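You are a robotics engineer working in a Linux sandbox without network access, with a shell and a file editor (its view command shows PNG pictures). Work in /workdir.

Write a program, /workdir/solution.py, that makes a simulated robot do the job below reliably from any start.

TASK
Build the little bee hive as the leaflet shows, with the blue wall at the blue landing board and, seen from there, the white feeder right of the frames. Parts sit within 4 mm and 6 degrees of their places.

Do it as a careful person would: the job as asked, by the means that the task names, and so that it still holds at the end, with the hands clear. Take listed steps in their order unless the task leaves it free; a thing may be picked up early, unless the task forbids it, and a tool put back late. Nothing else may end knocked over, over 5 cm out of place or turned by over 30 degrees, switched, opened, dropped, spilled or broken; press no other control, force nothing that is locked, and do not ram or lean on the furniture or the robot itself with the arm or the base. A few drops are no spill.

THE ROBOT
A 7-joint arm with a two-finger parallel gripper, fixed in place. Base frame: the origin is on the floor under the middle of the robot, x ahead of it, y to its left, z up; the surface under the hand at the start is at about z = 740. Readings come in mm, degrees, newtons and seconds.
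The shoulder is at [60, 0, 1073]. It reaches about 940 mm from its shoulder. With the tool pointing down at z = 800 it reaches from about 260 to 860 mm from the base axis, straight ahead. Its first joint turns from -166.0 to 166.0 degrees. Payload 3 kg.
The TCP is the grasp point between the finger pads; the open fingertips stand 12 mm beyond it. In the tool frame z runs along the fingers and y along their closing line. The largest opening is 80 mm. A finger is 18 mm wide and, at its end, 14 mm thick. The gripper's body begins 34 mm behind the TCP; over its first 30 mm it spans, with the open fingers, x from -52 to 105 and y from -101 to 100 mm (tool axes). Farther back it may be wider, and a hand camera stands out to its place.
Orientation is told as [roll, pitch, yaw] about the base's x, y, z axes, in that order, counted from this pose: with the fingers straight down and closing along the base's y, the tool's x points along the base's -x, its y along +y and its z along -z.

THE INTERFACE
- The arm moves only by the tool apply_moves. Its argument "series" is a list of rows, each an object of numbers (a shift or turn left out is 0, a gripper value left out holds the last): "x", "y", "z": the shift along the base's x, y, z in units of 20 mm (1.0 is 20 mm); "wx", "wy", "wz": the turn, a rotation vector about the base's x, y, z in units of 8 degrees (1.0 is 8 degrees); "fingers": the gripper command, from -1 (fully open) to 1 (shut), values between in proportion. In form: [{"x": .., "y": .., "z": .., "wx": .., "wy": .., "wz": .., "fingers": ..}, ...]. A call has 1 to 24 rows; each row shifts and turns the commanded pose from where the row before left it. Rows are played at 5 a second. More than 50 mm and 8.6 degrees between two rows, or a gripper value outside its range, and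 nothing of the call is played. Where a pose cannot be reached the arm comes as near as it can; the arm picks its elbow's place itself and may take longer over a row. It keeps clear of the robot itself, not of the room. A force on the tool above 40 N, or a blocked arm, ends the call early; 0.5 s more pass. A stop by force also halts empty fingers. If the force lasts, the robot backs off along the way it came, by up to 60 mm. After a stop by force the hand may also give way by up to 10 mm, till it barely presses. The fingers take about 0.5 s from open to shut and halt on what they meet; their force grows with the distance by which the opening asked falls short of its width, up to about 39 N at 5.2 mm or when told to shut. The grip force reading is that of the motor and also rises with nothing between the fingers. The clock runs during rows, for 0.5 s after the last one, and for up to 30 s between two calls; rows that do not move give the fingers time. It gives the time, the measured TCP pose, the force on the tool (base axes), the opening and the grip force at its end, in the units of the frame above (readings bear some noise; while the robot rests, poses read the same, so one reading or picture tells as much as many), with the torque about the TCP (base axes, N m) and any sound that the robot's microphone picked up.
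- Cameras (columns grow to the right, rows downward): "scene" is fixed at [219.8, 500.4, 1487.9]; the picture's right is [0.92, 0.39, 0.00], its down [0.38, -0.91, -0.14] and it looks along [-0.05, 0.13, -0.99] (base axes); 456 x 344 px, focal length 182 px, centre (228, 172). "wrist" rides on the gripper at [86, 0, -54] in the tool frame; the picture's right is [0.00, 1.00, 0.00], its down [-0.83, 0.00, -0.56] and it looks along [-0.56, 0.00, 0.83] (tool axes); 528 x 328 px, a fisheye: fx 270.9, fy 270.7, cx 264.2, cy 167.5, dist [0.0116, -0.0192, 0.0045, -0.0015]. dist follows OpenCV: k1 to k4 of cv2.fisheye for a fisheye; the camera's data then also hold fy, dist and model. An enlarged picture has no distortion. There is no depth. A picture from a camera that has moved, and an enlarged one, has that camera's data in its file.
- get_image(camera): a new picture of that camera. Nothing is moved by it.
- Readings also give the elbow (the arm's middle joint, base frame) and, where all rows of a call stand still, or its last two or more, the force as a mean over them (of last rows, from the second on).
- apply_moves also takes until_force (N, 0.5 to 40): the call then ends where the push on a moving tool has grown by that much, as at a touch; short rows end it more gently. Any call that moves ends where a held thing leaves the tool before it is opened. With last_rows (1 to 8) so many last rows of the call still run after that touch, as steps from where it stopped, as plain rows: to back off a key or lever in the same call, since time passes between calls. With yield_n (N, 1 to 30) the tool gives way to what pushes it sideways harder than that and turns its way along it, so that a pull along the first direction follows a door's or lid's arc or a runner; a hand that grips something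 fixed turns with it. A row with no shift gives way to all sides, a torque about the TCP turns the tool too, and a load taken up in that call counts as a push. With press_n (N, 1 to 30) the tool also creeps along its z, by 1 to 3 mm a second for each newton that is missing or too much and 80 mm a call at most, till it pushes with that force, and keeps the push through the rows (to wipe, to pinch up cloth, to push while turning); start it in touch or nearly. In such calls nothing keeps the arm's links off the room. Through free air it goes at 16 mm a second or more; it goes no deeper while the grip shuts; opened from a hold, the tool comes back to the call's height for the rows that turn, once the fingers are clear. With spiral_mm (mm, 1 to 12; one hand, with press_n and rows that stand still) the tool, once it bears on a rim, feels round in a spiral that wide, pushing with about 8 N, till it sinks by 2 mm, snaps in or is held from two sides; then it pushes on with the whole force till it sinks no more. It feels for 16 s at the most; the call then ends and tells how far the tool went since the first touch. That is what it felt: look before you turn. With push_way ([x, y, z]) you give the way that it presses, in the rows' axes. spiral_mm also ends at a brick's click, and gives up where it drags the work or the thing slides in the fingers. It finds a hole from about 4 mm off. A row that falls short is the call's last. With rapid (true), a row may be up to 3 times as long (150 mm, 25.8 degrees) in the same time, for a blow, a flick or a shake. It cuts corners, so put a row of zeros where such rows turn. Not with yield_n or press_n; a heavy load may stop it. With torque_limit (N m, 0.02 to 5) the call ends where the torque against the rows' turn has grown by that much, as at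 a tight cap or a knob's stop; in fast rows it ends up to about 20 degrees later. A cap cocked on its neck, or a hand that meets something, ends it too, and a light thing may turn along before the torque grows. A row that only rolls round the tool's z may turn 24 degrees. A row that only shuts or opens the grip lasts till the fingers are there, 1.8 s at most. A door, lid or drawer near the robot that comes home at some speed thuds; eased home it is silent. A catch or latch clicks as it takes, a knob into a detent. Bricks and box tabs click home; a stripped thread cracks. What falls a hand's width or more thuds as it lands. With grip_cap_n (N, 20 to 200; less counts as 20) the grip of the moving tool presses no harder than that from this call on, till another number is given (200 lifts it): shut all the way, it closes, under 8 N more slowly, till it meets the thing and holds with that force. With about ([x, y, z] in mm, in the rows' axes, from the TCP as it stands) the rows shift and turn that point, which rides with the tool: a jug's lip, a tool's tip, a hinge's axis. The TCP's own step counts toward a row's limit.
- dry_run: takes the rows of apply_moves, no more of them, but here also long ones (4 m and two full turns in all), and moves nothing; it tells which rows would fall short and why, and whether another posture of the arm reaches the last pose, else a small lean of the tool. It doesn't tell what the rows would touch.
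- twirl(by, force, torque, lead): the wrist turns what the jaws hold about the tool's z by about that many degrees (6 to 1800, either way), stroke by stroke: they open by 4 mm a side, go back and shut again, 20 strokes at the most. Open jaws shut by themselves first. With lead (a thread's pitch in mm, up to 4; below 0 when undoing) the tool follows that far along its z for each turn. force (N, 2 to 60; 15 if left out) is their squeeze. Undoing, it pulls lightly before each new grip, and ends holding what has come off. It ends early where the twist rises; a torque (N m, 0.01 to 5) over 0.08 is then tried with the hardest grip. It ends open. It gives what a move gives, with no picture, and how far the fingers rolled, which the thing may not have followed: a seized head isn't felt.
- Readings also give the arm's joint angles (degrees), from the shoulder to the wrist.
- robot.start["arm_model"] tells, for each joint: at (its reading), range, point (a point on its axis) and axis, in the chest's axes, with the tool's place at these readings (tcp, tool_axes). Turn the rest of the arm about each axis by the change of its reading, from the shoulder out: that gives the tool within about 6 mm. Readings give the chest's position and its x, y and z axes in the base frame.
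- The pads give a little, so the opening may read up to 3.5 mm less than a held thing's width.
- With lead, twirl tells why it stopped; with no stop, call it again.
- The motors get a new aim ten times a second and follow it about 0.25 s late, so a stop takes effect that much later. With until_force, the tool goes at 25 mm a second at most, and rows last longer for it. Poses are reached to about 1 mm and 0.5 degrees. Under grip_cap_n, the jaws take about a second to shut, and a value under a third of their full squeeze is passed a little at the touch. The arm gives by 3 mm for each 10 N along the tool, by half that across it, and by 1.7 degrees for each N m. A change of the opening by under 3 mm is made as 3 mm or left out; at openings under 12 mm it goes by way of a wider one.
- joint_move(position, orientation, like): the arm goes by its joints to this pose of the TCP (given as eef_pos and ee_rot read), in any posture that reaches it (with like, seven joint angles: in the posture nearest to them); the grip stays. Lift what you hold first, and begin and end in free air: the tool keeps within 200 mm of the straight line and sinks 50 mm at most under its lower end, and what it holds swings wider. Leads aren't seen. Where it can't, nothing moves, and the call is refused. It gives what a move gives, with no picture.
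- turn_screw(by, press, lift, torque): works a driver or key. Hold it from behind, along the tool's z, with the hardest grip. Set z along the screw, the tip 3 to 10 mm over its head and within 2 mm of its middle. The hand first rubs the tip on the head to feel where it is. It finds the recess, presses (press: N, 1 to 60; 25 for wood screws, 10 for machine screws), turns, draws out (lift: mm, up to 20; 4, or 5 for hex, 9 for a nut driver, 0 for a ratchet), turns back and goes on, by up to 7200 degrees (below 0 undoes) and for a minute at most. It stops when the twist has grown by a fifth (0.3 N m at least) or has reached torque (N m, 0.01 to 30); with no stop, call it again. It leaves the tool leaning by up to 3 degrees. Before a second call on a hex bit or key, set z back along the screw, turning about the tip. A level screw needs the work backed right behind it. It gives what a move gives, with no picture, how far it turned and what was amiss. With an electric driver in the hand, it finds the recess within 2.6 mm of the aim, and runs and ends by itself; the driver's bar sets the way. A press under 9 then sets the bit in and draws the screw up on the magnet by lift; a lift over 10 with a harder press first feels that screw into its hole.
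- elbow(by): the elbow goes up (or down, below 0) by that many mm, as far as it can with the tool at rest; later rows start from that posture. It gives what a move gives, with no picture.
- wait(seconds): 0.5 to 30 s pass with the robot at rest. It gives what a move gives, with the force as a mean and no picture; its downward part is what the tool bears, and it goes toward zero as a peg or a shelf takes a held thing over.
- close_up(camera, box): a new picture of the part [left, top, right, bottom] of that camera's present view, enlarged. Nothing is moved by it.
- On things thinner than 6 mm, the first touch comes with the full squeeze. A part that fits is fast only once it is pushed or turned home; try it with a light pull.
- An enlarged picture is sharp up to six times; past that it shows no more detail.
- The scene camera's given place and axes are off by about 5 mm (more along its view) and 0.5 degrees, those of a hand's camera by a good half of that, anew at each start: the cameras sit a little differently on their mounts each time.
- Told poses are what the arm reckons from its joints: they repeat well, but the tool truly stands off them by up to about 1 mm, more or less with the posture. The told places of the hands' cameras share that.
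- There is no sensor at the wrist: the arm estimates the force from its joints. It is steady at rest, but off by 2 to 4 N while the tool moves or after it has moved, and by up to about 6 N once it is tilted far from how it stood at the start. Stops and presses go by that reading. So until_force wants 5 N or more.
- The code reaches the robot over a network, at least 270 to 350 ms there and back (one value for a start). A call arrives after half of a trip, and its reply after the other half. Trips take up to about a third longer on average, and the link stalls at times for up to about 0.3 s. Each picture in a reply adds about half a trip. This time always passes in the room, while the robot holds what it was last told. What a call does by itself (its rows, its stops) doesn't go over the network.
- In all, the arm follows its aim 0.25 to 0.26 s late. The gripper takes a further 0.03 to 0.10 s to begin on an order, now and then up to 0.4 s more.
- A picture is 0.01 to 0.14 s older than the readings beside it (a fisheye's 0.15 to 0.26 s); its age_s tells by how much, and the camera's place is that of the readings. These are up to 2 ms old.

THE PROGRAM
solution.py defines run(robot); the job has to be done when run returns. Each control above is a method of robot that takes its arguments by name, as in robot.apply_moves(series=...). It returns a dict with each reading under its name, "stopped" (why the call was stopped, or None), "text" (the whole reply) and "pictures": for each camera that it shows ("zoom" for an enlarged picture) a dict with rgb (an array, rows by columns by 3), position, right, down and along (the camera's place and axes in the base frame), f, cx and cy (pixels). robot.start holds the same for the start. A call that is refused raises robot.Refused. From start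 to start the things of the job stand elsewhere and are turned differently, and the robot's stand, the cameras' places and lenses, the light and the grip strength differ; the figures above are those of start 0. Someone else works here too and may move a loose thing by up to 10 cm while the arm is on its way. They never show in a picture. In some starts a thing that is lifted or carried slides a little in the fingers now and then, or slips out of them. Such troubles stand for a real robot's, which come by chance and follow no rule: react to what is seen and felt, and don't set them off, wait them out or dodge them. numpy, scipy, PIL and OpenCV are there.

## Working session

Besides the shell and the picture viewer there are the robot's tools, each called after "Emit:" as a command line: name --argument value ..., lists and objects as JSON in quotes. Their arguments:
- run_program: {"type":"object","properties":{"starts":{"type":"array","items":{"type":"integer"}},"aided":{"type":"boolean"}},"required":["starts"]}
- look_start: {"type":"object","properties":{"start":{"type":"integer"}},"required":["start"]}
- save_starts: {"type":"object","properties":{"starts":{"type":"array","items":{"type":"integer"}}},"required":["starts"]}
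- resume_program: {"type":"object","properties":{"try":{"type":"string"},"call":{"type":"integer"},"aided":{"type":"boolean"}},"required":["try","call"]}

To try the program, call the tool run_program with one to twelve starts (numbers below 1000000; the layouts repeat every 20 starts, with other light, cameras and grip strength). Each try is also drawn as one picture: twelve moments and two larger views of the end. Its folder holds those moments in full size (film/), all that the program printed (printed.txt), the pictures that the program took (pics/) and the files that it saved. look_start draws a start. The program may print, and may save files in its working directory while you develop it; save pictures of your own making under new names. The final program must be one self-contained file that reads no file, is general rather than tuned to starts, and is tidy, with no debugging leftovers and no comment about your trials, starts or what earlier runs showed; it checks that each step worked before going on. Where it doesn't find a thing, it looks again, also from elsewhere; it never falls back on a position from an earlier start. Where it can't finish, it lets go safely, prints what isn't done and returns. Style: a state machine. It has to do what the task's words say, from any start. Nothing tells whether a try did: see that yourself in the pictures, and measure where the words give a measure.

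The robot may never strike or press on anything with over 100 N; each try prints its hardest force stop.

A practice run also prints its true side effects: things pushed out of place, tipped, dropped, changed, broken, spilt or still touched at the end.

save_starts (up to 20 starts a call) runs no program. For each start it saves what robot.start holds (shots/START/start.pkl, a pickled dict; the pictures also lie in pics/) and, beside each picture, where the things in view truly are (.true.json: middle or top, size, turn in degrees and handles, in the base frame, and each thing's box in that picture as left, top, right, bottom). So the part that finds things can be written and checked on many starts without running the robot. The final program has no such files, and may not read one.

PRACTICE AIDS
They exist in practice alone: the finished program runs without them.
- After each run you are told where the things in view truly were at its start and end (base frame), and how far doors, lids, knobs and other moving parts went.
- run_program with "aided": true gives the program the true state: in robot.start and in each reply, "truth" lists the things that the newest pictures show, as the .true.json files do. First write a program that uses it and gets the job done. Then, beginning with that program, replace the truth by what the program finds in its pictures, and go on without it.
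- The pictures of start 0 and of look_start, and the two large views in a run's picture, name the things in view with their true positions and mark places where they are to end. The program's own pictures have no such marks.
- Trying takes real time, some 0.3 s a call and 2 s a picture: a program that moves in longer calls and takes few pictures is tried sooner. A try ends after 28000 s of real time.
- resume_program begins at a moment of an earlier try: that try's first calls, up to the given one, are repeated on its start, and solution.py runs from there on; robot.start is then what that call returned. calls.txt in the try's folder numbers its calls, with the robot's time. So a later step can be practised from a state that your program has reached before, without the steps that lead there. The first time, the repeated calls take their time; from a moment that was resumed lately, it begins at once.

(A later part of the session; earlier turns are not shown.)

```bash
cd /workdir; cat src/c_vis.py src/d_arm.py src/e_move.py
```

```text
# ---------------------------------------------------------------- pictures and edge fitting

class View:
    """One enlarged picture with its camera. `mount` is the correction of the camera's told place."""

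    def __init__(self, picture, mount=np.eye(4)):
        self.rgb = picture["rgb"]
        self.height, self.width = self.rgb.shape[:2]
        self.told = np.eye(4)
        axes = np.array([picture["right"], picture["down"], picture["along"]], float).T
        self.told[:3, :3] = Rotation.from_matrix(axes).as_matrix()
        self.told[:3, 3] = picture["position"]
        self.f = float(picture["f"])
        self.c = np.array([picture["cx"], picture["cy"]], float) - PIXEL_CENTRE
        self.remount(mount)
        self.hand = None
        self.clear = np.ones((self.height, self.width), np.uint8)
        self.slopes, self.masks = {}, {}

    def remount(self, mount):
        self.T = self.told @ mount
        self.eye = self.T[:3, 3]

    def ride(self, hand, gap):
        """Notes the hand that carried the camera, and what it covers of the picture."""
        self.hand = hand
        self.clear[max(0, int(self.c[1] + 0.78 * self.f)):] = 0
        for shape, T in fingers(hand, gap):
            for solid in shape.solids:
                cv2.fillConvexPoly(self.clear, cv2.convexHull(self.project(apply(T, solid)).astype(np.int32)), 0)
        self.clear = cv2.erode(self.clear, None, iterations=int(self.f / 40))

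    def project(self, points):
        p = (points - self.eye) @ self.T[:3, :3]
        return p[..., :2] / np.maximum(p[..., 2:], 1.0) * self.f + self.c

    def pick(self, layer, uv):
        """The layer's values at these pixels, 0 at the picture's border and beyond it."""
        inside = ((uv >= 3) & (uv <= np.array([self.width, self.height]) - 4)).all(-1)
        at = (uv * inside[..., None] + 0.5).astype(int)
        return (layer[at[..., 1], at[..., 0]] > 0) & inside

    def inside(self, uv):
        return self.pick(self.clear, uv)

    def coloured(self, colour, uv):
        if colour not in self.masks:
            hsv = cv2.cvtColor(cv2.GaussianBlur(self.rgb.astype(np.float32) / 255, (0, 0), 0.8), cv2.COLOR_RGB2HSV)
            hsv[..., 0] = (hsv[..., 0] + 30) % 360 - 30
            self.masks[colour] = cv2.inRange(hsv, colour[::2], colour[1::2]) & (self.clear * 255)
        return self.pick(self.masks[colour], uv)

    def scale(self, point):
        """Pixels per mm at a point."""
        return self.f / max((point - self.eye) @ self.T[:3, 2], 1.0)

    def unhidden(self, points, things=()):
        free = np.ones(len(points), bool)
        for shape, T in things:
            back = inv(T)
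            eye, local = apply(back, self.eye), apply(back, points)
            rays = unit(local - eye)
            near = free & (np.linalg.norm(np.cross(rays, shape.centre - eye), axis=1) < shape.radius)
            if near.any():
                free[near] = ~shape.hides(eye, local[near])
        return free

    def slope(self, blur):
        """The picture's structure tensor (xx, xy, yy), in which hue counts for more than shade."""
        if blur not in self.slopes:
            r, g, b = cv2.split(cv2.GaussianBlur(np.log(self.rgb.astype(np.float32) + 25), (0, 0), blur))
            tensor = np.zeros((self.height, self.width, 3), np.float32)
            for layer in ((r + g + b) / 3, 1.2 * (r - g), 0.8 * ((r + g) / 2 - b)):
                gx, gy = (cv2.Scharr(layer, -1, dx, 1 - dx, scale=1 / 32) for dx in (1, 0))
                tensor += np.dstack([gx * gx, gx * gy, gy * gy])
            self.slopes[blur] = tensor * (2 * np.pi * (blur ** 2 + 0.8))
        return self.slopes[blur]

    def contrast(self, uv, normals, blur):
        """The height of the step across edges with these normals, at pixels uv (edges x tries x 2)."""
        t = cv2.remap(self.slope(blur), uv.astype(np.float32), None, cv2.INTER_LINEAR)
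        nx, ny = normals[..., 0], normals[..., 1]
        across = t[..., 0] * nx * nx + 2 * t[..., 1] * nx * ny + t[..., 2] * ny * ny
        return np.sqrt(np.maximum(across - 1.5 * (t[..., 0] + t[..., 2] - across), 0))

    def edges(self, shape, T, things=(), most=500):
        """The shape's edge points that show clearly at pose T: indices, pixels and normals."""
        points = apply(T, shape.points)
        to_eye = unit(apply(inv(T), self.eye) - shape.points)
        f1, f2 = np.sum(shape.n1 * to_eye, axis=1), np.sum(shape.n2 * to_eye, axis=1)
        uv = self.project(points)
        side_on = np.abs(np.sum(shape.tangents * to_eye, axis=1)) < 0.97
        i = np.flatnonzero((np.maximum(f1, f2) > 0.02) & (shape.sharp | (f1 * f2 < 0)) & side_on & self.inside(uv))
        i = i[::len(i) // (2 * most) + 1]
        i = i[self.unhidden(points[i], [(shape, T), *things])]
        i = i[::len(i) // most + 1]
        along = unit(self.project(points[i] + 0.1 * shape.tangents[i] @ T[:3, :3].T) - uv[i])
        return i, uv[i], along[:, ::-1] * [1, -1]

    def snap(self, uv, normals, reach):
        """For each edge point, the way along its normal to the likeliest edge, and that edge's contrast."""
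        steps = np.arange(-reach - 1, reach + 1.01, 0.5)
        along = normals[:, None, ::-1] * [1, -1]
        tries = uv[:, None] + steps[None, :, None] * normals[:, None]
        profile = np.mean([self.contrast(tries + k * along, normals[:, None], 0.8) for k in (-1.5, 0, 1.5)], axis=0)
        left, mid, right = profile[:, :-2], profile[:, 1:-1], profile[:, 2:]
        worth = np.where((mid > left) & (mid >= right), np.sqrt(mid), 0) * np.exp(-1.5 * (steps[1:-1] / reach) ** 2)
        best = np.arange(len(uv)), worth.argmax(1)
        around = np.clip(best[1][:, None] + np.arange(-1, 4), 0, len(steps) - 1)
        height = np.take_along_axis(profile, around, 1)
        height = np.maximum(height - height[:, [0, -1]].max(1, keepdims=True), 0) + 1e-9
        way = np.sum(height * steps[around], axis=1) / height.sum(1)
        return way, np.where(worth[best] > 0, mid[best], 0)


def adjust(layout, spread, reaches=(6, 4, 3, 2, 2), things=(), start=None):
    """Fits unknowns to picture edges. layout(x) lists (view, shape, pose); spread is each unknown's prior.

    Returns the unknowns, the share of the edge points that were found, and the unknowns' standard errors.
    """
    spread = np.asarray(spread, float)
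    x = np.zeros(len(spread)) if start is None else np.array(start, float)
    share, errors = 0.0, spread
    for reach in reaches:
        seen, ways, contrasts = [], [], []
        for view, shape, T in layout(x):
            i, uv, normals = view.edges(shape, T, things)
            seen.append((i, uv, normals))
            if len(i):
                way, contrast = view.snap(uv, normals, reach)
                ways.append(way)
                contrasts.append(contrast)
        if sum(map(len, ways)) < 8:
            return x, 0.0, spread
        way, contrast = np.concatenate(ways), np.concatenate(contrasts)

        def moved(y):
            return np.concatenate([np.sum((view.project(apply(T, shape.points[i])) - uv) * normals, axis=1)
                                   for (view, shape, T), (i, uv, normals) in zip(layout(y), seen)])

        J = np.stack([moved(x + 0.01 * e) / 0.01 for e in np.eye(len(x))], axis=1)
        trust = np.clip((contrast - 0.04) / 0.2, 0, 1)
        step = np.zeros(len(x))
        for tolerance in (reach / 2, reach / 3, reach / 4, reach / 4):
            weight = trust / (1 + ((way - J @ step) / tolerance) ** 2) ** 2
            normal = J.T @ (J * weight[:, None]) + np.diag(spread ** -2.0)
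            step = np.linalg.solve(normal, J.T @ (weight * way) - x / spread ** 2)
        x = x + step
        share = np.mean((np.abs(way - J @ step) < 1.2) & (contrast > 0.07))
        errors = np.sqrt(np.diag(np.linalg.inv(normal)))
    layout(x)
    return x, share, errors


def sweep(view, shape, T, span, turn, things=(), keep=1):
    """Tries the shape at every place within span of pose T and turned by up to turn. Returns the best poses."""
    centre = apply(T, shape.centre)
    scale = view.scale(centre)
    step = max(span / 22, 1.5 / scale)
    blur = float(np.clip(round(step * scale * 0.6), 1, 6))
    ticks = np.arange(-np.ceil(span / step), np.ceil(span / step) + 1) * step
    shifts = np.array([(x, y, 0) for x in ticks for y in ticks])
    flat = np.linalg.norm((apply(T, shape.corners) - centre)[:, :2], axis=1).max()
    turns = int(np.ceil(np.radians(turn) * flat / (1.5 * step)))
    found = []
    for yaw in np.linspace(-turn, turn, 2 * turns + 1):
        U = pose(*centre, yaw) @ pose(*-centre) @ T
        i, _, normals = view.edges(shape, U, things, most=160)
        if len(i) < 8:
            continue
        uv = view.project(apply(U, shape.points[i])[:, None] + shifts)
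        score = np.sqrt(np.minimum(view.contrast(uv, normals[:, None], blur), 0.4)).mean(0)
        found += [(score[k], shifted(U, shifts[k])) for k in np.argsort(-score)[:8]]
    best = []
    for _, U in sorted(found, key=lambda f: -f[0]):
        if len(best) < keep and all(separation(shape, U, V) > 3 * step for V in best):
            best.append(U)
    return best


def separation(shape, A, B):
    """How far the shape's corners move from pose A to pose B, at the most."""
    return np.linalg.norm(apply(A, shape.corners) - apply(B, shape.corners), axis=1).max()


# ---------------------------------------------------------------- the arm's joints

def spin(axis, angles):
    """Rotation matrices about one axis."""
    return Rotation.from_rotvec(np.multiply.outer(angles, axis), degrees=True).as_matrix()


def turned(R, v):
    return np.einsum("...ij,...j->...i", R, v)


def swing(axis, a, b):
    """The angles about the axis that turn the vectors a towards the vectors b."""
    return np.degrees(np.arctan2(np.cross(a, b) @ axis, np.sum(a * b, axis=-1) - (a @ axis) * (b @ axis)))


def double_swing(outer, inner, a, b, side):
    """The angles about two square axes that turn a into b, and where that can be done."""
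    rest = np.sum(b * b, axis=-1) - (b @ outer) ** 2 - (a @ inner) ** 2
    between = (np.multiply.outer(b @ outer, outer) + np.multiply.outer(a @ inner, inner)
               + np.multiply.outer(side * np.sqrt(np.maximum(rest, 0)), np.cross(outer, inner)))
    return swing(outer, between, b), swing(inner, a, between), rest >= 0


class Kinematics:
    """The arm's seven joints in closed form, from the model that the robot gives at the start."""

    def __init__(self, start):
        model, chest = start["arm_model"], np.array(start["chest position"], float)
        self.zero = np.array(model["at"], float)
        self.low, self.high = np.array(model["range"], float).T
        self.points = np.array(model["point"]) + chest
        self.axes = unit(np.array(model["axis"], float))
        self.hand = np.eye(4)
        self.hand[:3, :3] = Rotation.from_matrix(np.array(model["tool_axes"]).T * [-1, 1, -1]).as_matrix()
        self.hand[:3, 3] = model["tcp"] + chest
        self.shoulder, self.elbow, self.wrist = self.points[[0, 3, 4]]

    def forward(self, q):
        """The hand's pose, and a point on each joint's axis."""
        T, points = np.eye(4), []
        for point, axis, angle in zip(self.points, self.axes, q - self.zero):
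            points.append(apply(T, point))
            T[:3, :3] = T[:3, :3] @ spin(axis, angle)
            T[:3, 3] = points[-1] - T[:3, :3] @ point
        return T @ self.hand, np.array(points)

    def solutions(self, hand):
        """Rows of joint angles that give this pose of the hand, for all angles of the last joint."""
        a = self.axes
        last, wrist_side, shoulder_side = (g.ravel() for g in np.meshgrid(
            np.arange(self.low[6], self.high[6], 2.0) - self.zero[6], (-1, 1), (-1, 1)))
        G = hand @ inv(self.hand)
        R = G[:3, :3] @ spin(a[6], -last)
        reach = self.shoulder - apply(G, self.points[6]) - turned(R, self.wrist - self.points[6])
        upper, fore = self.shoulder - self.elbow, self.wrist - self.elbow
        cos = (upper @ upper + fore @ fore - np.sum(reach ** 2, axis=1)) / 2 / np.sqrt((upper @ upper) * (fore @ fore))
        opening = swing(a[3], fore, upper)
        bend = opening - np.sign(opening) * np.degrees(np.arccos(np.clip(cos, -1, 1)))
        t6, t5, wrist_ok = double_swing(a[5], a[4], turned(spin(a[3], -bend), upper) - fore,
                                        turned(R.transpose(0, 2, 1), reach), wrist_side)
        R = R @ spin(a[5], t6) @ spin(a[4], t5) @ spin(a[3], -bend)
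        t1, t2, shoulder_ok = double_swing(a[0], a[1], np.tile(a[2], (len(R), 1)), R @ a[2], shoulder_side)
        t3 = swing(a[2], a[3], turned(spin(a[1], -t2) @ spin(a[0], -t1) @ R, a[3]))
        middle = (self.low + self.high) / 2
        q = wrap(np.c_[t1, t2, t3, bend, -t5, -t6, last] + self.zero - middle) + middle
        return q[(np.abs(cos) < 1) & wrist_ok & shoulder_ok & np.all((q > self.low + 2) & (q < self.high - 2), axis=1)]

    def cost(self, q):
        """Small for an upright elbow, a plain wrist and joints far from the ends of their ranges."""
        zone = np.array([25, 25, 25, 14, 25, 25, 20])
        low = self.low + [0, 0, 0, 24, 0, 0, 0]    # the elbow is straight before its range ends
        strain = np.maximum(1 - np.minimum(self.high - q, q - low) / zone, 0)
        return 4 * np.sum(strain ** 2, axis=-1) + (q[..., 2] / 70) ** 2 + (q[..., 4] / 110) ** 2

    def follow(self, path):
        """The easiest way through a list of hand poses: its cost and the joint angles at each pose."""
        costs, chains = None, None
        for T in path:
            q = self.solutions(T)
            if len(q) == 0:
                return np.inf, None
            if chains is None:
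                costs, chains = self.cost(q), q[:, None]
                continue
            jump = np.abs(q[:, None] - chains[None, :, -1]).max(2)
            total = np.maximum(costs, self.cost(q)[:, None]) + (jump / 60) ** 4
            costs, chains = total.min(1), np.concatenate([chains[total.argmin(1)], q[:, None]], axis=1)
        return costs.min(), chains[costs.argmin()]

    def azimuth(self, point):
        return np.degrees(np.arctan2(point[1] - self.shoulder[1], point[0] - self.shoulder[0]))


# ---------------------------------------------------------------- moving and looking

class Trouble(Exception):
    """A step did not work."""


class Arm:
    """The robot's controls, in terms of poses of the hand."""

    def __init__(self, robot):
        self.robot = robot
        self.reading = robot.start
        self.kinematics = Kinematics(robot.start)
        self.lens = robot.start["pictures"]["wrist"]
        self.camera = inv(self.hand) @ View(self.lens).told
        self.mount = np.eye(4)
        self.opening = self.gap

    @property
    def hand(self):
        return pose(*self.reading["eef_pos"], *self.reading["ee_rot"][::-1])

    @property
    def joints(self):
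        return np.array(self.reading["joint angles"], float)

    @property
    def gap(self):
        return float(self.reading["finger_gap"])

    @staticmethod
    def rows(start, end, stride, twist):
        shift, turn = end[:3, 3] - start[:3, 3], turn_between(start, end)
        count = max(1, int(np.ceil(max(np.linalg.norm(shift) / stride, np.linalg.norm(turn) / twist))))
        row = np.r_[shift / 20, turn / 8] / count
        return [dict(zip(("x", "y", "z", "wx", "wy", "wz"), map(float, row)))] * count

    def play(self, rows, **options):
        """Plays the rows and tells whether they were stopped."""
        for first in range(0, len(rows), 24):
            self.reading = self.robot.apply_moves(series=rows[first:first + 24], **options)
            if self.reading["stopped"]:
                return True
        return False

    def glide(self, target, stride=35.0, **options):
        """Goes straight to the target, by stride mm a row, and tells whether something stopped it."""
        return self.play(self.rows(self.hand, target, stride, 7.0), **options)

    def follow(self, path, stride=35.0):
        """Goes through free air along a list of poses."""
        rows = [row for a, b in zip([self.hand] + path, path) for row in self.rows(a, b, stride, 7.0)]
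        if self.play(rows + [{"x": 0.0}]):
            raise Trouble(f"the arm was stopped: {self.reading['stopped']}")
        if self.off(path[-1])[0] > 12:
            raise Trouble("the arm fell short")

    def off(self, target):
        return np.linalg.norm(target[:3, 3] - self.hand[:3, 3]), np.linalg.norm(turn_between(self.hand, target))

    def settle(self, target):
        """Takes out what the arm stands off a target in free air."""
        for _ in range(3):
            shift, turn = self.off(target)
            if shift < 0.35 and turn < 0.2:
                break
            self.play(self.rows(self.hand, target, 20.0, 5.0) + [{"x": 0.0}])

    def can_follow(self, path):
        rows = [row for a, b in zip([self.hand] + path, path) for row in self.rows(a, b, 60.0, 60.0)]
        return "fall short" not in self.robot.dry_run(series=rows[:24])["text"]

    def jump(self, target, like):
        """Goes by the joints to the target, and tells whether the robot did so."""
        angles = Rotation.from_matrix(target[:3, :3]).as_euler("xyz", degrees=True)
        try:
            self.reading = self.robot.joint_move(position=target[:3, 3].tolist(), orientation=angles.tolist(),
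                                                 like=like.tolist())
        except self.robot.Refused:
            return False
        return self.off(target)[0] < 10

    def open_to(self, opening):
        self.opening = float(np.clip(opening, 0, 80))
        self.play([{"fingers": 1 - self.opening / 40}])

    def viewpoint(self, point, distance, yaw, pitch):
        """The pose of the hand from which its camera looks straight at the point."""
        T = pose(yaw=yaw, pitch=pitch)
        return shifted(T, point - apply(T @ self.camera, distance * UP))

    def shoot(self, points=None):
        """A picture of the hand's camera: a wide one, or one that just takes in the points."""
        middle, size = np.array([self.lens["cx"], self.lens["cy"]]), np.array(self.lens["rgb"].shape[1::-1])
        low, high = middle - self.lens["f"] * np.array([[0.72, 0.44], [-0.72, -0.44]])
        if points is not None:
            p = apply(inv(self.hand @ self.camera), points)
            angle = np.arctan2(np.linalg.norm(p[:, :2], axis=1, keepdims=True), p[:, 2:])
            uv = middle + unit(p[:, :2]) * angle * self.lens["f"]
            low = np.clip(uv.min(0) - 15, 0, size - 90)
            high = np.clip(uv.max(0) + 15, low + 90, size)
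        picture = self.robot.close_up(camera="wrist", box=[*map(int, low), *map(int, high)])["pictures"]["zoom"]
        view = View(picture, self.mount)
        view.ride(view.told @ inv(self.camera), self.gap)
        return view
```

```bash
cd /workdir; cat src/f_find.py src/h_bench.py
```

```text
# ---------------------------------------------------------------- finding the parts

# Ranges of hue, saturation and brightness.
CEDAR = (10, 38, 0.28, 0.9, 0.25, 1.0)
BLUE = (198, 250, 0.14, 1.0, 0.15, 1.0)
DARK = (0, 38, 0.2, 0.9, 0.05, 0.66)
PINE = (30, 68, 0.06, 0.58, 0.5, 1.0)
WHITE = (-30, 330, 0.0, 0.27, 0.55, 1.0)
YELLOW = (39, 66, 0.33, 1.0, 0.4, 1.0)
RED = (-18, 14, 0.27, 1.0, 0.25, 1.0)
GREEN = (78, 140, 0.22, 1.0, 0.15, 1.0)


class Kind:
    """A kind of thing: its shape, points in it by colour, its period about z and the heights it stands at."""

    def __init__(self, name, shape, spots, period, levels, step):
        self.name, self.shape, self.spots, self.period, self.step = name, shape, spots, period, step
        self.rests = [pose(z=TABLE + level) for level in levels]

    def outline(self, T):
        """The indices of the edge points that border on upward faces at pose T: lengthwise ones, and the others."""
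        shape, up = self.shape, T[2, :3]
        i = np.flatnonzero(shape.sharp & (np.maximum(shape.n1 @ up, shape.n2 @ up) > 0.45))
        i = i[~shape.hides(5000 * up, shape.points[i])]
        along = np.abs(shape.tangents[i])
        lengthwise = along[:, along.sum(0).argmax()] > 0.7
        return i[lengthwise], i[~lengthwise]

    def colours(self, view, T, shifts):
        """For pose T under each of the shifts, how many spots are in view and how many show their colour."""
        seen, right = np.zeros((2, len(shifts)))
        for colour, points in self.spots:
            uv = view.project(apply(T, points)[:, None] + shifts)
            seen += view.inside(uv).mean(0) / len(self.spots)
            right += view.coloured(colour, uv).mean(0) / len(self.spots)
        return seen, right


ALONG_TEETH = lattice((-86, -54, -18, 18, 54, 86), [0], [103])
FLOOR_KIND = Kind("floor board", FLOOR, [(CEDAR, lattice((108, -108, -55, 0, 55), (0, -35, 45, 60), [BOARD])),
                                         (BLUE, lattice((0, -35, 35, -66, 66), [-86], [BOARD]))], 360, [0], 7.0)
POST_KIND = Kind("post", POST, [(DARK, lattice((2, 9), (2, 9), [104]))], 360, [BOARD], 1.6)
END_KIND = Kind("end wall", END_WALL, [(CEDAR, lattice((0, -28, 28, -55, 55), [0], [104]))], 180, [6], 2.5)
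BACK_KIND = Kind("notched wall", BACK_WALL, [(CEDAR, ALONG_TEETH[[2, 0, 1, 3, 4, 5]])], 180, [6], 2.5)
BLUE_KIND = Kind("blue wall", BLUE_WALL, [(BLUE, ALONG_TEETH[[2, 0, 1, 3, 4, 5]])], 180, [6], 2.5)
BLOCK_KIND = Kind("entrance block", BLOCK, [(YELLOW, lattice((0, -23, 23), [-6], [22]))], 360, [0], 2.0)
FRAME_KIND = Kind("frame", FRAME, [(PINE, lattice((0, -35, 35, -70, 70), (-4, 4), [0]))], 180, [101.4], 3.0)
FEEDER_KIND = Kind("feeder", FEEDER, [(WHITE, lattice((-62, -71, 62, 71), (-4, 4), [0]))], 180, [101.4, 87.5], 3.0)
CROWN_KIND = Kind("crown board", CROWN, [(PINE, lattice((102, -102, -50, 50), (25, -25, -68, 68), [6.7]))],
                  180, [0], 6.0)
PLUG_KIND = Kind("plug", PLUG, [(RED, np.vstack([[0, 0, PLUG_TOP], ring(10, PLUG_TOP, 6)]))], 0, [0], 2.0)
ROOF_KIND = Kind("roof", ROOF, [(GREEN, lattice((0, -60, 60, -118, 118), (-88, 88), [39])),
                                (GREEN, lattice((0, -60, 60, -118, 118), [0], [RIDGE]))], 180, [0], 7.0)
KIT = {ROOF_KIND: 1, CROWN_KIND: 1, BLUE_KIND: 1, BACK_KIND: 1, END_KIND: 2, FEEDER_KIND: 1, FRAME_KIND: 4,
       POST_KIND: 4, BLOCK_KIND: 1, PLUG_KIND: 1}


def candidates(view, kind, rest, centre, span, keep):
    """Poses of a thing resting within span of the centre, as its colours and its outline suggest them."""
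    colour, points = kind.spots[0]
    anchor = apply(rest, points[0])
    ticks = np.arange(-span, span + kind.step, kind.step)
    places = lattice(centre[0] + ticks, centre[1] + ticks, [0])
    uv = view.project(places + anchor[2] * UP)
    scale = view.f / (view.eye[2] - anchor[2])
    blur = float(np.clip(round(kind.step * scale * 0.5), 1, 6))
    border = np.ones((int(24 * scale),) * 2, np.uint8)
    edged = cv2.dilate((view.slope(1.0)[..., ::2].sum(2) > 0.015).astype(np.uint8), border)
    places = places[view.coloured(colour, uv) & view.pick(edged, uv)]
    rest = shifted(rest, -anchor * [1, 1, 0])
    i = np.concatenate([part[np.linspace(0, len(part) - 1, n).astype(int)]
                        for part, n in zip(kind.outline(rest), (45, 25))])
    reach = np.linalg.norm(apply(rest, kind.shape.corners)[:, :2], axis=1).max()
    count = int(np.radians(kind.period) * reach / kind.step / 2.2 / 4 + 1) * 4
    found = []
    for yaw in np.arange(count if kind.period else 1) * kind.period / count:
        T = pose(yaw=yaw) @ rest
        seen, right = kind.colours(view, T, places)
        shifts = places[(seen > 0.5) & (right > 0.84 * seen)][:30000]
        for chosen, most in ((i[::7], 400), (i, 12 * keep)):
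            if len(shifts):
                edge = apply(T, kind.shape.points[chosen]) + shifts[:, None]
                uv = view.project(edge)
                along = unit(view.project(edge + kind.shape.tangents[chosen] @ T[:3, :3].T) - uv)
                contrast = view.contrast(uv, along[..., ::-1] * [1, -1], blur)
                visible = view.inside(uv)
                score = np.sum(np.sqrt(np.minimum(contrast, 0.3)) * visible, 1) / (visible.sum(1) + len(chosen) / 10)
                order = np.argsort(-score)[:most]
                shifts, score = shifts[order], score[order]
        found += [(score[k], shifted(T, shift)) for k, shift in enumerate(shifts)]
    best = []
    for _, T in sorted(found, key=lambda f: -f[0])[:400 * keep]:
        if len(best) < keep and not any(alike(kind, T, U, 3 * kind.step + 4) for U in best):
            best.append(T)
    return best


def alike(kind, A, B, within):
    """Whether two poses of a kind are the same but for its symmetry."""
    D = inv(A) @ B
    turn = wrap(yaw_of(D), kind.period) if kind.period else 0.0
    return (np.linalg.norm(apply(D, kind.shape.centre) - kind.shape.centre) < within and tilt_of(D) < 30
            and np.radians(abs(turn)) * kind.shape.radius < 2 * within)


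def slid(T, x):
    """Pose T, shifted over the table by x[0], x[1] and turned about its own origin by x[2]."""
    return pose(*(T[:3, 3] + [x[0], x[1], 0]), x[2]) @ pose(*-T[:3, 3]) @ T


def refine(views, kind, T, things=(), reaches=(6, 4, 3, 2)):
    """Pose T, slid over the table to fit the pictures."""
    spread = [5, 5, 5 if kind.period else 0.01]
    return slid(T, adjust(lambda x: [(v, kind.shape, slid(T, x)) for v in views], spread, reaches, things)[0])


def belief(views, kind, T, things=()):
    """How well the pictures confirm a thing at pose T, 0 to 1: its outline, both ways, and its colours."""
    outline = kind.outline(T)
    hits, tries = np.zeros((2, 2))
    for view in views:
        i, uv, normals = view.edges(kind.shape, T, things, most=1500)
        on_top = np.isin(i, np.concatenate(outline))
        if on_top.sum() < 8:
            continue
        slack = max(1.4, 0.6 * view.scale(apply(T, kind.shape.centre)))
        way, contrast = view.snap(uv[on_top], normals[on_top], int(2.5 * slack))
        seen, right = kind.colours(view, T, np.zeros((1, 3)))
        found = ((np.abs(way) < slack) & (contrast > 0.06)) * (right[0] + 0.2) / (seen[0] + 0.2)
        for k, part in enumerate(outline):
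            chosen = np.isin(i[on_top], part)
            hits[k] += found[chosen].sum() / len(part)
            tries[k] += chosen.sum() / len(part)
    return float(np.sqrt(np.prod(hits / (tries + 0.12 * len(views) ** 0.5))))


def overlaps(shape, T, things):
    core = apply(T, [solid.mean(0) for solid in shape.solids])
    return (clearance([(shape, T)], things, 1.0) < -2.5
            or any(other.gap_to(apply(inv(U), core), 1.0) < -1 for other, U in things))


def locate(views, kind, centre, span, things=(), count=1):
    """Up to count things of a kind within span of the centre, as (belief, pose), the likeliest first."""
    tried, rated = [], []
    for view, rest in itertools.product(views, kind.rests):
        for T in candidates(view, kind, rest, centre, span, count + 2):
            if not any(alike(kind, T, U, 2 * kind.step) for U in tried) and not overlaps(kind.shape, T, things):
                U = refine(views, kind, refine([view], kind, T, things, (6, 3)), things, (4, 3, 2))
                tried += [T, U]
                rated.append((belief(views, kind, U, things), U))
    found = []
    for rating, T in sorted(rated, key=lambda r: -r[0]):
        if len(found) < count and not overlaps(kind.shape, T, [*things, *((kind.shape, U) for _, U in found)]):
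            found.append((rating, T))
    return found


def calibrate(views, floor):
    """The true place of the hand's camera on its mount and the floor board's pose, from several sides."""
    def mount(x):
        return pose(*x[3:9])

    def layout(x):
        for view in views:
            view.remount(mount(x))
        return [(view, FLOOR, slid(floor, x)) for view in views]

    x, share, _ = adjust(layout, [8, 8, 2, 4, 4, 5, 0.5, 0.5, 0.5], (14, 10, 7, 5, 3, 2, 2))
    return mount(x), slid(floor, x), share


def slipped(grip, x):
    """A held thing's pose in the hand, shifted by x[:3] and turned by x[3:] about the TCP."""
    return pose(*x) @ grip


def fit_in_hand(view, kind, held, reaches=(8, 5, 3, 2)):
    """The pose of a held thing in the hand's frame, from one near to it, and the share of its edges found."""
    spread = [3, 0.5, 3, 0.3 if kind not in (CROWN_KIND,) else 3, 3, 0.3]
    x, share, _ = adjust(lambda x: [(view, kind.shape, view.hand @ slipped(held, x))], spread, reaches)
    return slipped(held, x), share


# ---------------------------------------------------------------- what is known of the table

class Part:
    """A part that is not built in yet."""

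    def __init__(self, kind, T):
        self.kind, self.T = kind, T
        self.banned = []


class Bench:
    """The floor board with what is built on it, the loose parts and their racks."""

    def __init__(self):
        self.floor = None
        self.built = [(FLOOR, np.eye(4))]
        self.hive = FLOOR
        self.loose, self.racks = [], []
        self.ground = None

    def of(self, kind):
        return [part for part in self.loose if part.kind is kind]

    def others(self, but=None):
        return [(part.kind.shape, part.T) for part in self.loose if part is not but]

    def things(self, but=None):
        if self.floor is None:
            return []
        return [(shape, self.floor @ T) for shape, T in self.built] + self.others(but)

    def skyline(self, but=None):
        return max([TABLE + RIM] + [heights([thing])[1] for thing in self.things(but)])

    def planner(self, kinematics, but=None):
        return Planner(kinematics, self.things(but) + self.racks, self.skyline(but))

    def add(self, shape, T):
        self.built.append((shape, T))
        self.hive = merged(self.built)

    def take_stock(self):
        """Notes the racks, and the ground that is known to be table as things stand on it."""
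        self.racks = racks([(part.kind, part.T) for part in self.loose])
        corners = np.vstack([apply(T, shape.corners) for shape, T in self.things()])[:, :2]
        self.ground = Shape([np.vstack([np.insert(corners, 2, z, axis=1) for z in (0, 2 * TABLE)])], step=500)

    def sight_hive(self, view, load=(), span=0):
        """Fits the hive to a picture, searching within span if that is given. Returns the pose and its share."""
        hiding = [*self.others(), *load]
        starts = sweep(view, self.hive, self.floor, span, span / 4, hiding, keep=3) if span else [self.floor]
        fits = []
        for T in starts:
            x, share, _ = adjust(lambda x: [(view, self.hive, slid(T, x))], [3, 3, 1], (8, 5, 3, 2), hiding)
            fits.append((slid(T, x), share))
        return max(fits, key=lambda fit: fit[1])

    def sight_part(self, view, kind, T, but=None):
        """Fits a part near pose T to a picture. Returns the pose and the belief in it."""
        things = self.things(but)
        fits = [refine([view], kind, T @ pose(yaw=turn), things, (9, 6, 4, 3, 2))
                for turn in ((0, 90, 180, 270) if kind is POST_KIND else (0,))]
        return max(((U, belief([view], kind, U, things)) for U in fits), key=lambda fit: fit[1])
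```

```bash
cd /workdir; cat src/g_plan.py
```

```text
# ---------------------------------------------------------------- the leaflet's steps, and ways to do them

# A grip is the hand's pose in the part's frame. A step's seats are poses on the floor board, and the part goes
# in along `way` by `depth`. Handles are grips that only serve to slide a part over the table.
Grip = namedtuple("Grip", "cost hand width")
Step = namedtuple("Step", "kind grips seats depth way handles", defaults=[-UP, ()])
Route = namedtuple("Route", "cost path joints")
Plan = namedtuple("Plan", "cost grip opening pick seat drop place")


def grips(shape, width, places, yaws, pitches):
    """Grips at (cost, x, y, z) places in which the hand's body is clear of the part, the best first."""
    every = [Grip(cost + abs(pitch) / 25, pose(x, y, z, yaw, pitch), width)
             for (cost, x, y, z), yaw, pitch in itertools.product(places, yaws, pitches)]
    return sorted((g for g in every if clearance([(HAND, g.hand)], [(shape, np.eye(4))], 5) > 3), key=lambda g: g.cost)


def both_ways(x, y, z, yaw):
    return [pose(x, y, z, yaw), pose(x, y, z, yaw + 180)]


def leaflet_steps():
    leans, halves, quarters = (0, 15, -15, 28, -28), (0, 180), (0, 90, 180, 270)

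    def wall(kind, z, seats):
        places = [(abs(x) / 25 + up / 8, x, 0, z + up) for x in (0, -30, 30) for up in (0, 5)]
        return Step(kind, grips(kind.shape, 9, places, halves, (0, 15, -15, 30, 40, 50)), seats, WALL_HEIGHT)

    def hanging(kind, width, x):
        places = [(0, 0, 0, -6), (1, 0, 0, 3), (1.5, 0, 0, 5)]
        return Step(kind, grips(kind.shape, width, places, halves, leans), both_ways(x, MIDDLE, RIM - 0.6, 90), 92)

    post = grips(POST, 26, [(0, 0, 0, 92)], quarters, leans)
    corners = [(-SIDE, BACK, 90), (SIDE, BACK, 0), (SIDE, FRONT, 270), (-SIDE, FRONT, 180)]
    block = [(0, 0, -16.5, 18)]
    ridge = [(abs(x) / 20, x, 0, 85.5) for x in (0, -15, 15)]
    askew = [Grip(0, pose(x, -3 * side, 89.5, roll=20 * side) @ pose(yaw=yaw, pitch=pitch), 25) for pitch, x, side, yaw
             in itertools.product((0, 12, -12, 24, -24), (-50, 50, -85, 85, -115, 115), (-1, 1), halves)]
    return [
        *(Step(POST_KIND, post, [pose(x, y, BOARD, yaw)], 18) for x, y, yaw in corners),
        wall(BACK_KIND, 86, both_ways(0, BACK, BOARD, 0)),
        *(wall(END_KIND, 94, both_ways(x, MIDDLE, BOARD, 90)) for x in (-SIDE, SIDE)),
        wall(BLUE_KIND, 86, both_ways(0, FRONT, BOARD, 0)),
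        Step(BLOCK_KIND, grips(BLOCK, 56, block, [-90], (30, 38, 46)) + grips(BLOCK, 56, block, [90], [-39]),
             [pose(0, FRONT - 4.5, BOARD)], 11, np.array([0.0, 1.0, 0.0]),
             grips(BLOCK, 56, [(0, 0, -4, 17)], (90, -90), leans) + grips(BLOCK, 12, [(1, 0, -6, 26)], halves, leans)),
        *(hanging(FRAME_KIND, 20, x) for x in NOTCHES[:4]),
        hanging(FEEDER_KIND, 26, NOTCHES[4]),
        Step(CROWN_KIND, grips(CROWN, 42, [(0, 0, 0, 21.5)], range(0, 360, 30), (0, -10, -20)),
             both_ways(0, MIDDLE, RIM, 0), 0),
        Step(PLUG_KIND, grips(PLUG, 32, [(0, 0, 0, 30)], range(0, 360, 15), leans),
             [pose(0, MIDDLE, RIM + CROWN_TOP - PLUG_STEM, yaw) for yaw in quarters], PLUG_STEM,
             handles=grips(PLUG, 32, [(0, 0, 0, 27)], range(0, 360, 15), (40, 52, -40))),
        Step(ROOF_KIND, grips(ROOF, 22, ridge, halves, leans), both_ways(0, MIDDLE, ROOF_SEAT, 0), 25, handles=askew),
    ]


ROOF_SEAT = RIM - 12


def racks(found):
    """The racks, as (shape, pose), from the (kind, pose) of the parts that stand in them."""
    def racked(*kinds):
        return [T for kind, T in found if kind in kinds and abs(T[2, 3] - kind.rests[0][2, 3]) < 3 and tilt_of(T) < 5]

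    out = []
    for poses, half_x, half_y in ((racked(POST_KIND), 21, 21), (racked(END_KIND, BACK_KIND, BLUE_KIND), 47, 26)):
        if poses:
            corners = np.vstack([apply(T, slab(half_x, half_y, 0, 1)) for T in poses])[:, :2]
            corners = np.vstack([np.insert(corners, 2, z, axis=1) for z in (TABLE, TABLE + BOARD)])
            out.append((Shape([corners], step=8.0), np.eye(4)))
    hanging = racked(FRAME_KIND, FEEDER_KIND)
    if hanging:
        across = [apply(inv(hanging[0]), T[:3, 3])[1] for T in hanging]
        spares = range(1 + (len(hanging) < 5))
        boards = [end + side * (26.5 + 47 * spare) for end, side in ((min(across), -1), (max(across), 1))
                  for spare in spares]
        solids = [box(-68, 68, y - 5.5, y + 5.5, -101, -LUG) for y in boards]
        solids += [box(57 * side, 68 * side, min(boards), max(boards), -25, -LUG) for side in (-1, 1)]
        out.append((Shape(solids, step=5.0), hanging[0]))
    return out


class Planner:
    """Chooses grips and straight ways among the things on the table."""

    def __init__(self, kinematics, things, skyline):
        self.kinematics, self.things, self.skyline = kinematics, [TABLE_TOP, *things], skyline

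    def room(self, hand, gap, load=()):
        return clearance(outfit(hand, gap, load), self.things, 12.0)

    def fits(self, hand, gap, margin):
        """Whether the fingers have this margin at a pose, and the hand's body a wider one."""
        return (clearance(fingers(hand, gap), self.things, 5.0) >= margin
                and clearance([(HAND, hand)], self.things, 10.0) >= 6)

    def opening(self, hand, width, spares=(18, 10), margin=1.5):
        """The widest opening around a part of this width for which there is room, or None."""
        return next((width + spare for spare in spares if self.fits(hand, width + spare, margin)), None)

    def route(self, start, gap, load=()):
        """A way from the poses in start straight up, and on to where the hand and its load can travel."""
        hand = start[-1]
        rise = self.skyline - heights(outfit(hand, gap, load))[0]
        outward = (hand[:3, 3] - self.kinematics.shoulder) * [1, 1, 0]
        radius = np.linalg.norm(outward)
        top = shifted(hand, (np.clip(radius, 370, 660) / radius - 1) * outward + max(rise + 60, 90) * UP)
        for lift in (max(rise + 15, 60), 90, 45):
            clear = shifted(hand, lift * UP)
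            cost, joints = self.kinematics.follow([*start, between(hand, clear, 0.33), between(hand, clear, 0.67),
                                                   clear, between(clear, top, 0.5), top])
            if cost < 7 and all(self.room(between(clear, top, k), gap, load) >= 10 for k in np.linspace(0, 1, 6)):
                return Route(cost, [*start, clear, top], joints[-1])
        return None

    def place(self, step, grip, held, seat):
        """How far above its seat a held part has to be let go, and the route there."""
        hand = seat @ inv(held)
        drop = next((h for h in np.arange(0, 22 if step.kind in (FRAME_KIND, FEEDER_KIND) else 1)
                     if self.fits(shifted(hand, h * UP), grip.width, 0.8)), None)
        if drop is None:
            return None, None
        start = [shifted(hand, drop * UP)]
        if step.way[2] == 0:
            start.append(shifted(hand, -50 * seat[:3, :3] @ step.way + 12 * UP))
        return drop, self.route(start, grip.width, [(step.kind.shape, held)])

    def plan(self, step, T, seats, banned=()):
        """The easiest way to take the part at pose T and bring it to one of the seats, or None."""
        best = None
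        for grip in step.grips:
            if best and best.cost <= grip.cost + 0.15:
                break
            hand, held = T @ grip.hand, inv(grip.hand)
            opening = not any(grip is g for g in banned) and self.opening(hand, grip.width)
            pick = opening and self.route([hand], opening, [(step.kind.shape, held)])
            for seat in seats if pick else ():
                drop, place = self.place(step, grip, held, seat)
                if place:
                    cost = grip.cost + pick.cost + place.cost + drop / 4 + (opening < grip.width + 18)
                    if not best or cost < best.cost:
                        best = Plan(cost, grip, opening, pick, seat, drop, place)
        return best

    def slide(self, step, T, seats, ground, banned=()):
        """A plan to slide the part at pose T over the ground to where it is easy to take, or None."""
        shape, easy = step.kind.shape, step._replace(grips=step.grips[:8])
        handles = [(grip, self.opening(T @ grip.hand, grip.width)) for grip in step.handles
                   if not any(grip is g for g in banned) and len(self.kinematics.solutions(T @ grip.hand))]
        shifts = np.vstack([[0, 0, 0], *(ring(radius, 0, 12) for radius in (45, 90, 135, 180))])
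        moves = [(x, y, turn) for x, y, _ in shifts for turn in (range(-150, 151, 30) if step.kind.period else [0])
                 if not (x or y) or ground.distance(T[None, :3, 3] + [x, y, 0])[0] < -shape.radius / 3]
        for move in sorted(moves, key=lambda m: np.hypot(*m[:2]) + abs(m[2]) * shape.radius / 50):
            way = [slid(T, k * np.array(move)) for k in np.linspace(0, 1, 8)]
            if (any(clearance([(shape, U)], self.things[1:], 10.0) < min(k + 1, 8) for k, U in enumerate(way[1:]))
                    or not any(self.fits(way[-1] @ g.hand, g.width + 22, 2.5) for g in easy.grips)):
                continue
            then = self.plan(easy, way[-1], seats)
            for grip, opening in handles if then and then.pick.cost < 2.5 else ():
                hands = [U @ grip.hand for U in way]
                if opening and all(self.fits(hand, opening, 1.5) for hand in hands):
                    pick, place = self.route(hands[::-1], opening), self.route(hands, opening)
                    if pick and place:
                        return Plan(pick.cost, grip, opening, pick._replace(path=pick.path[-3:]), way[-1], 0, place)
        return None
```

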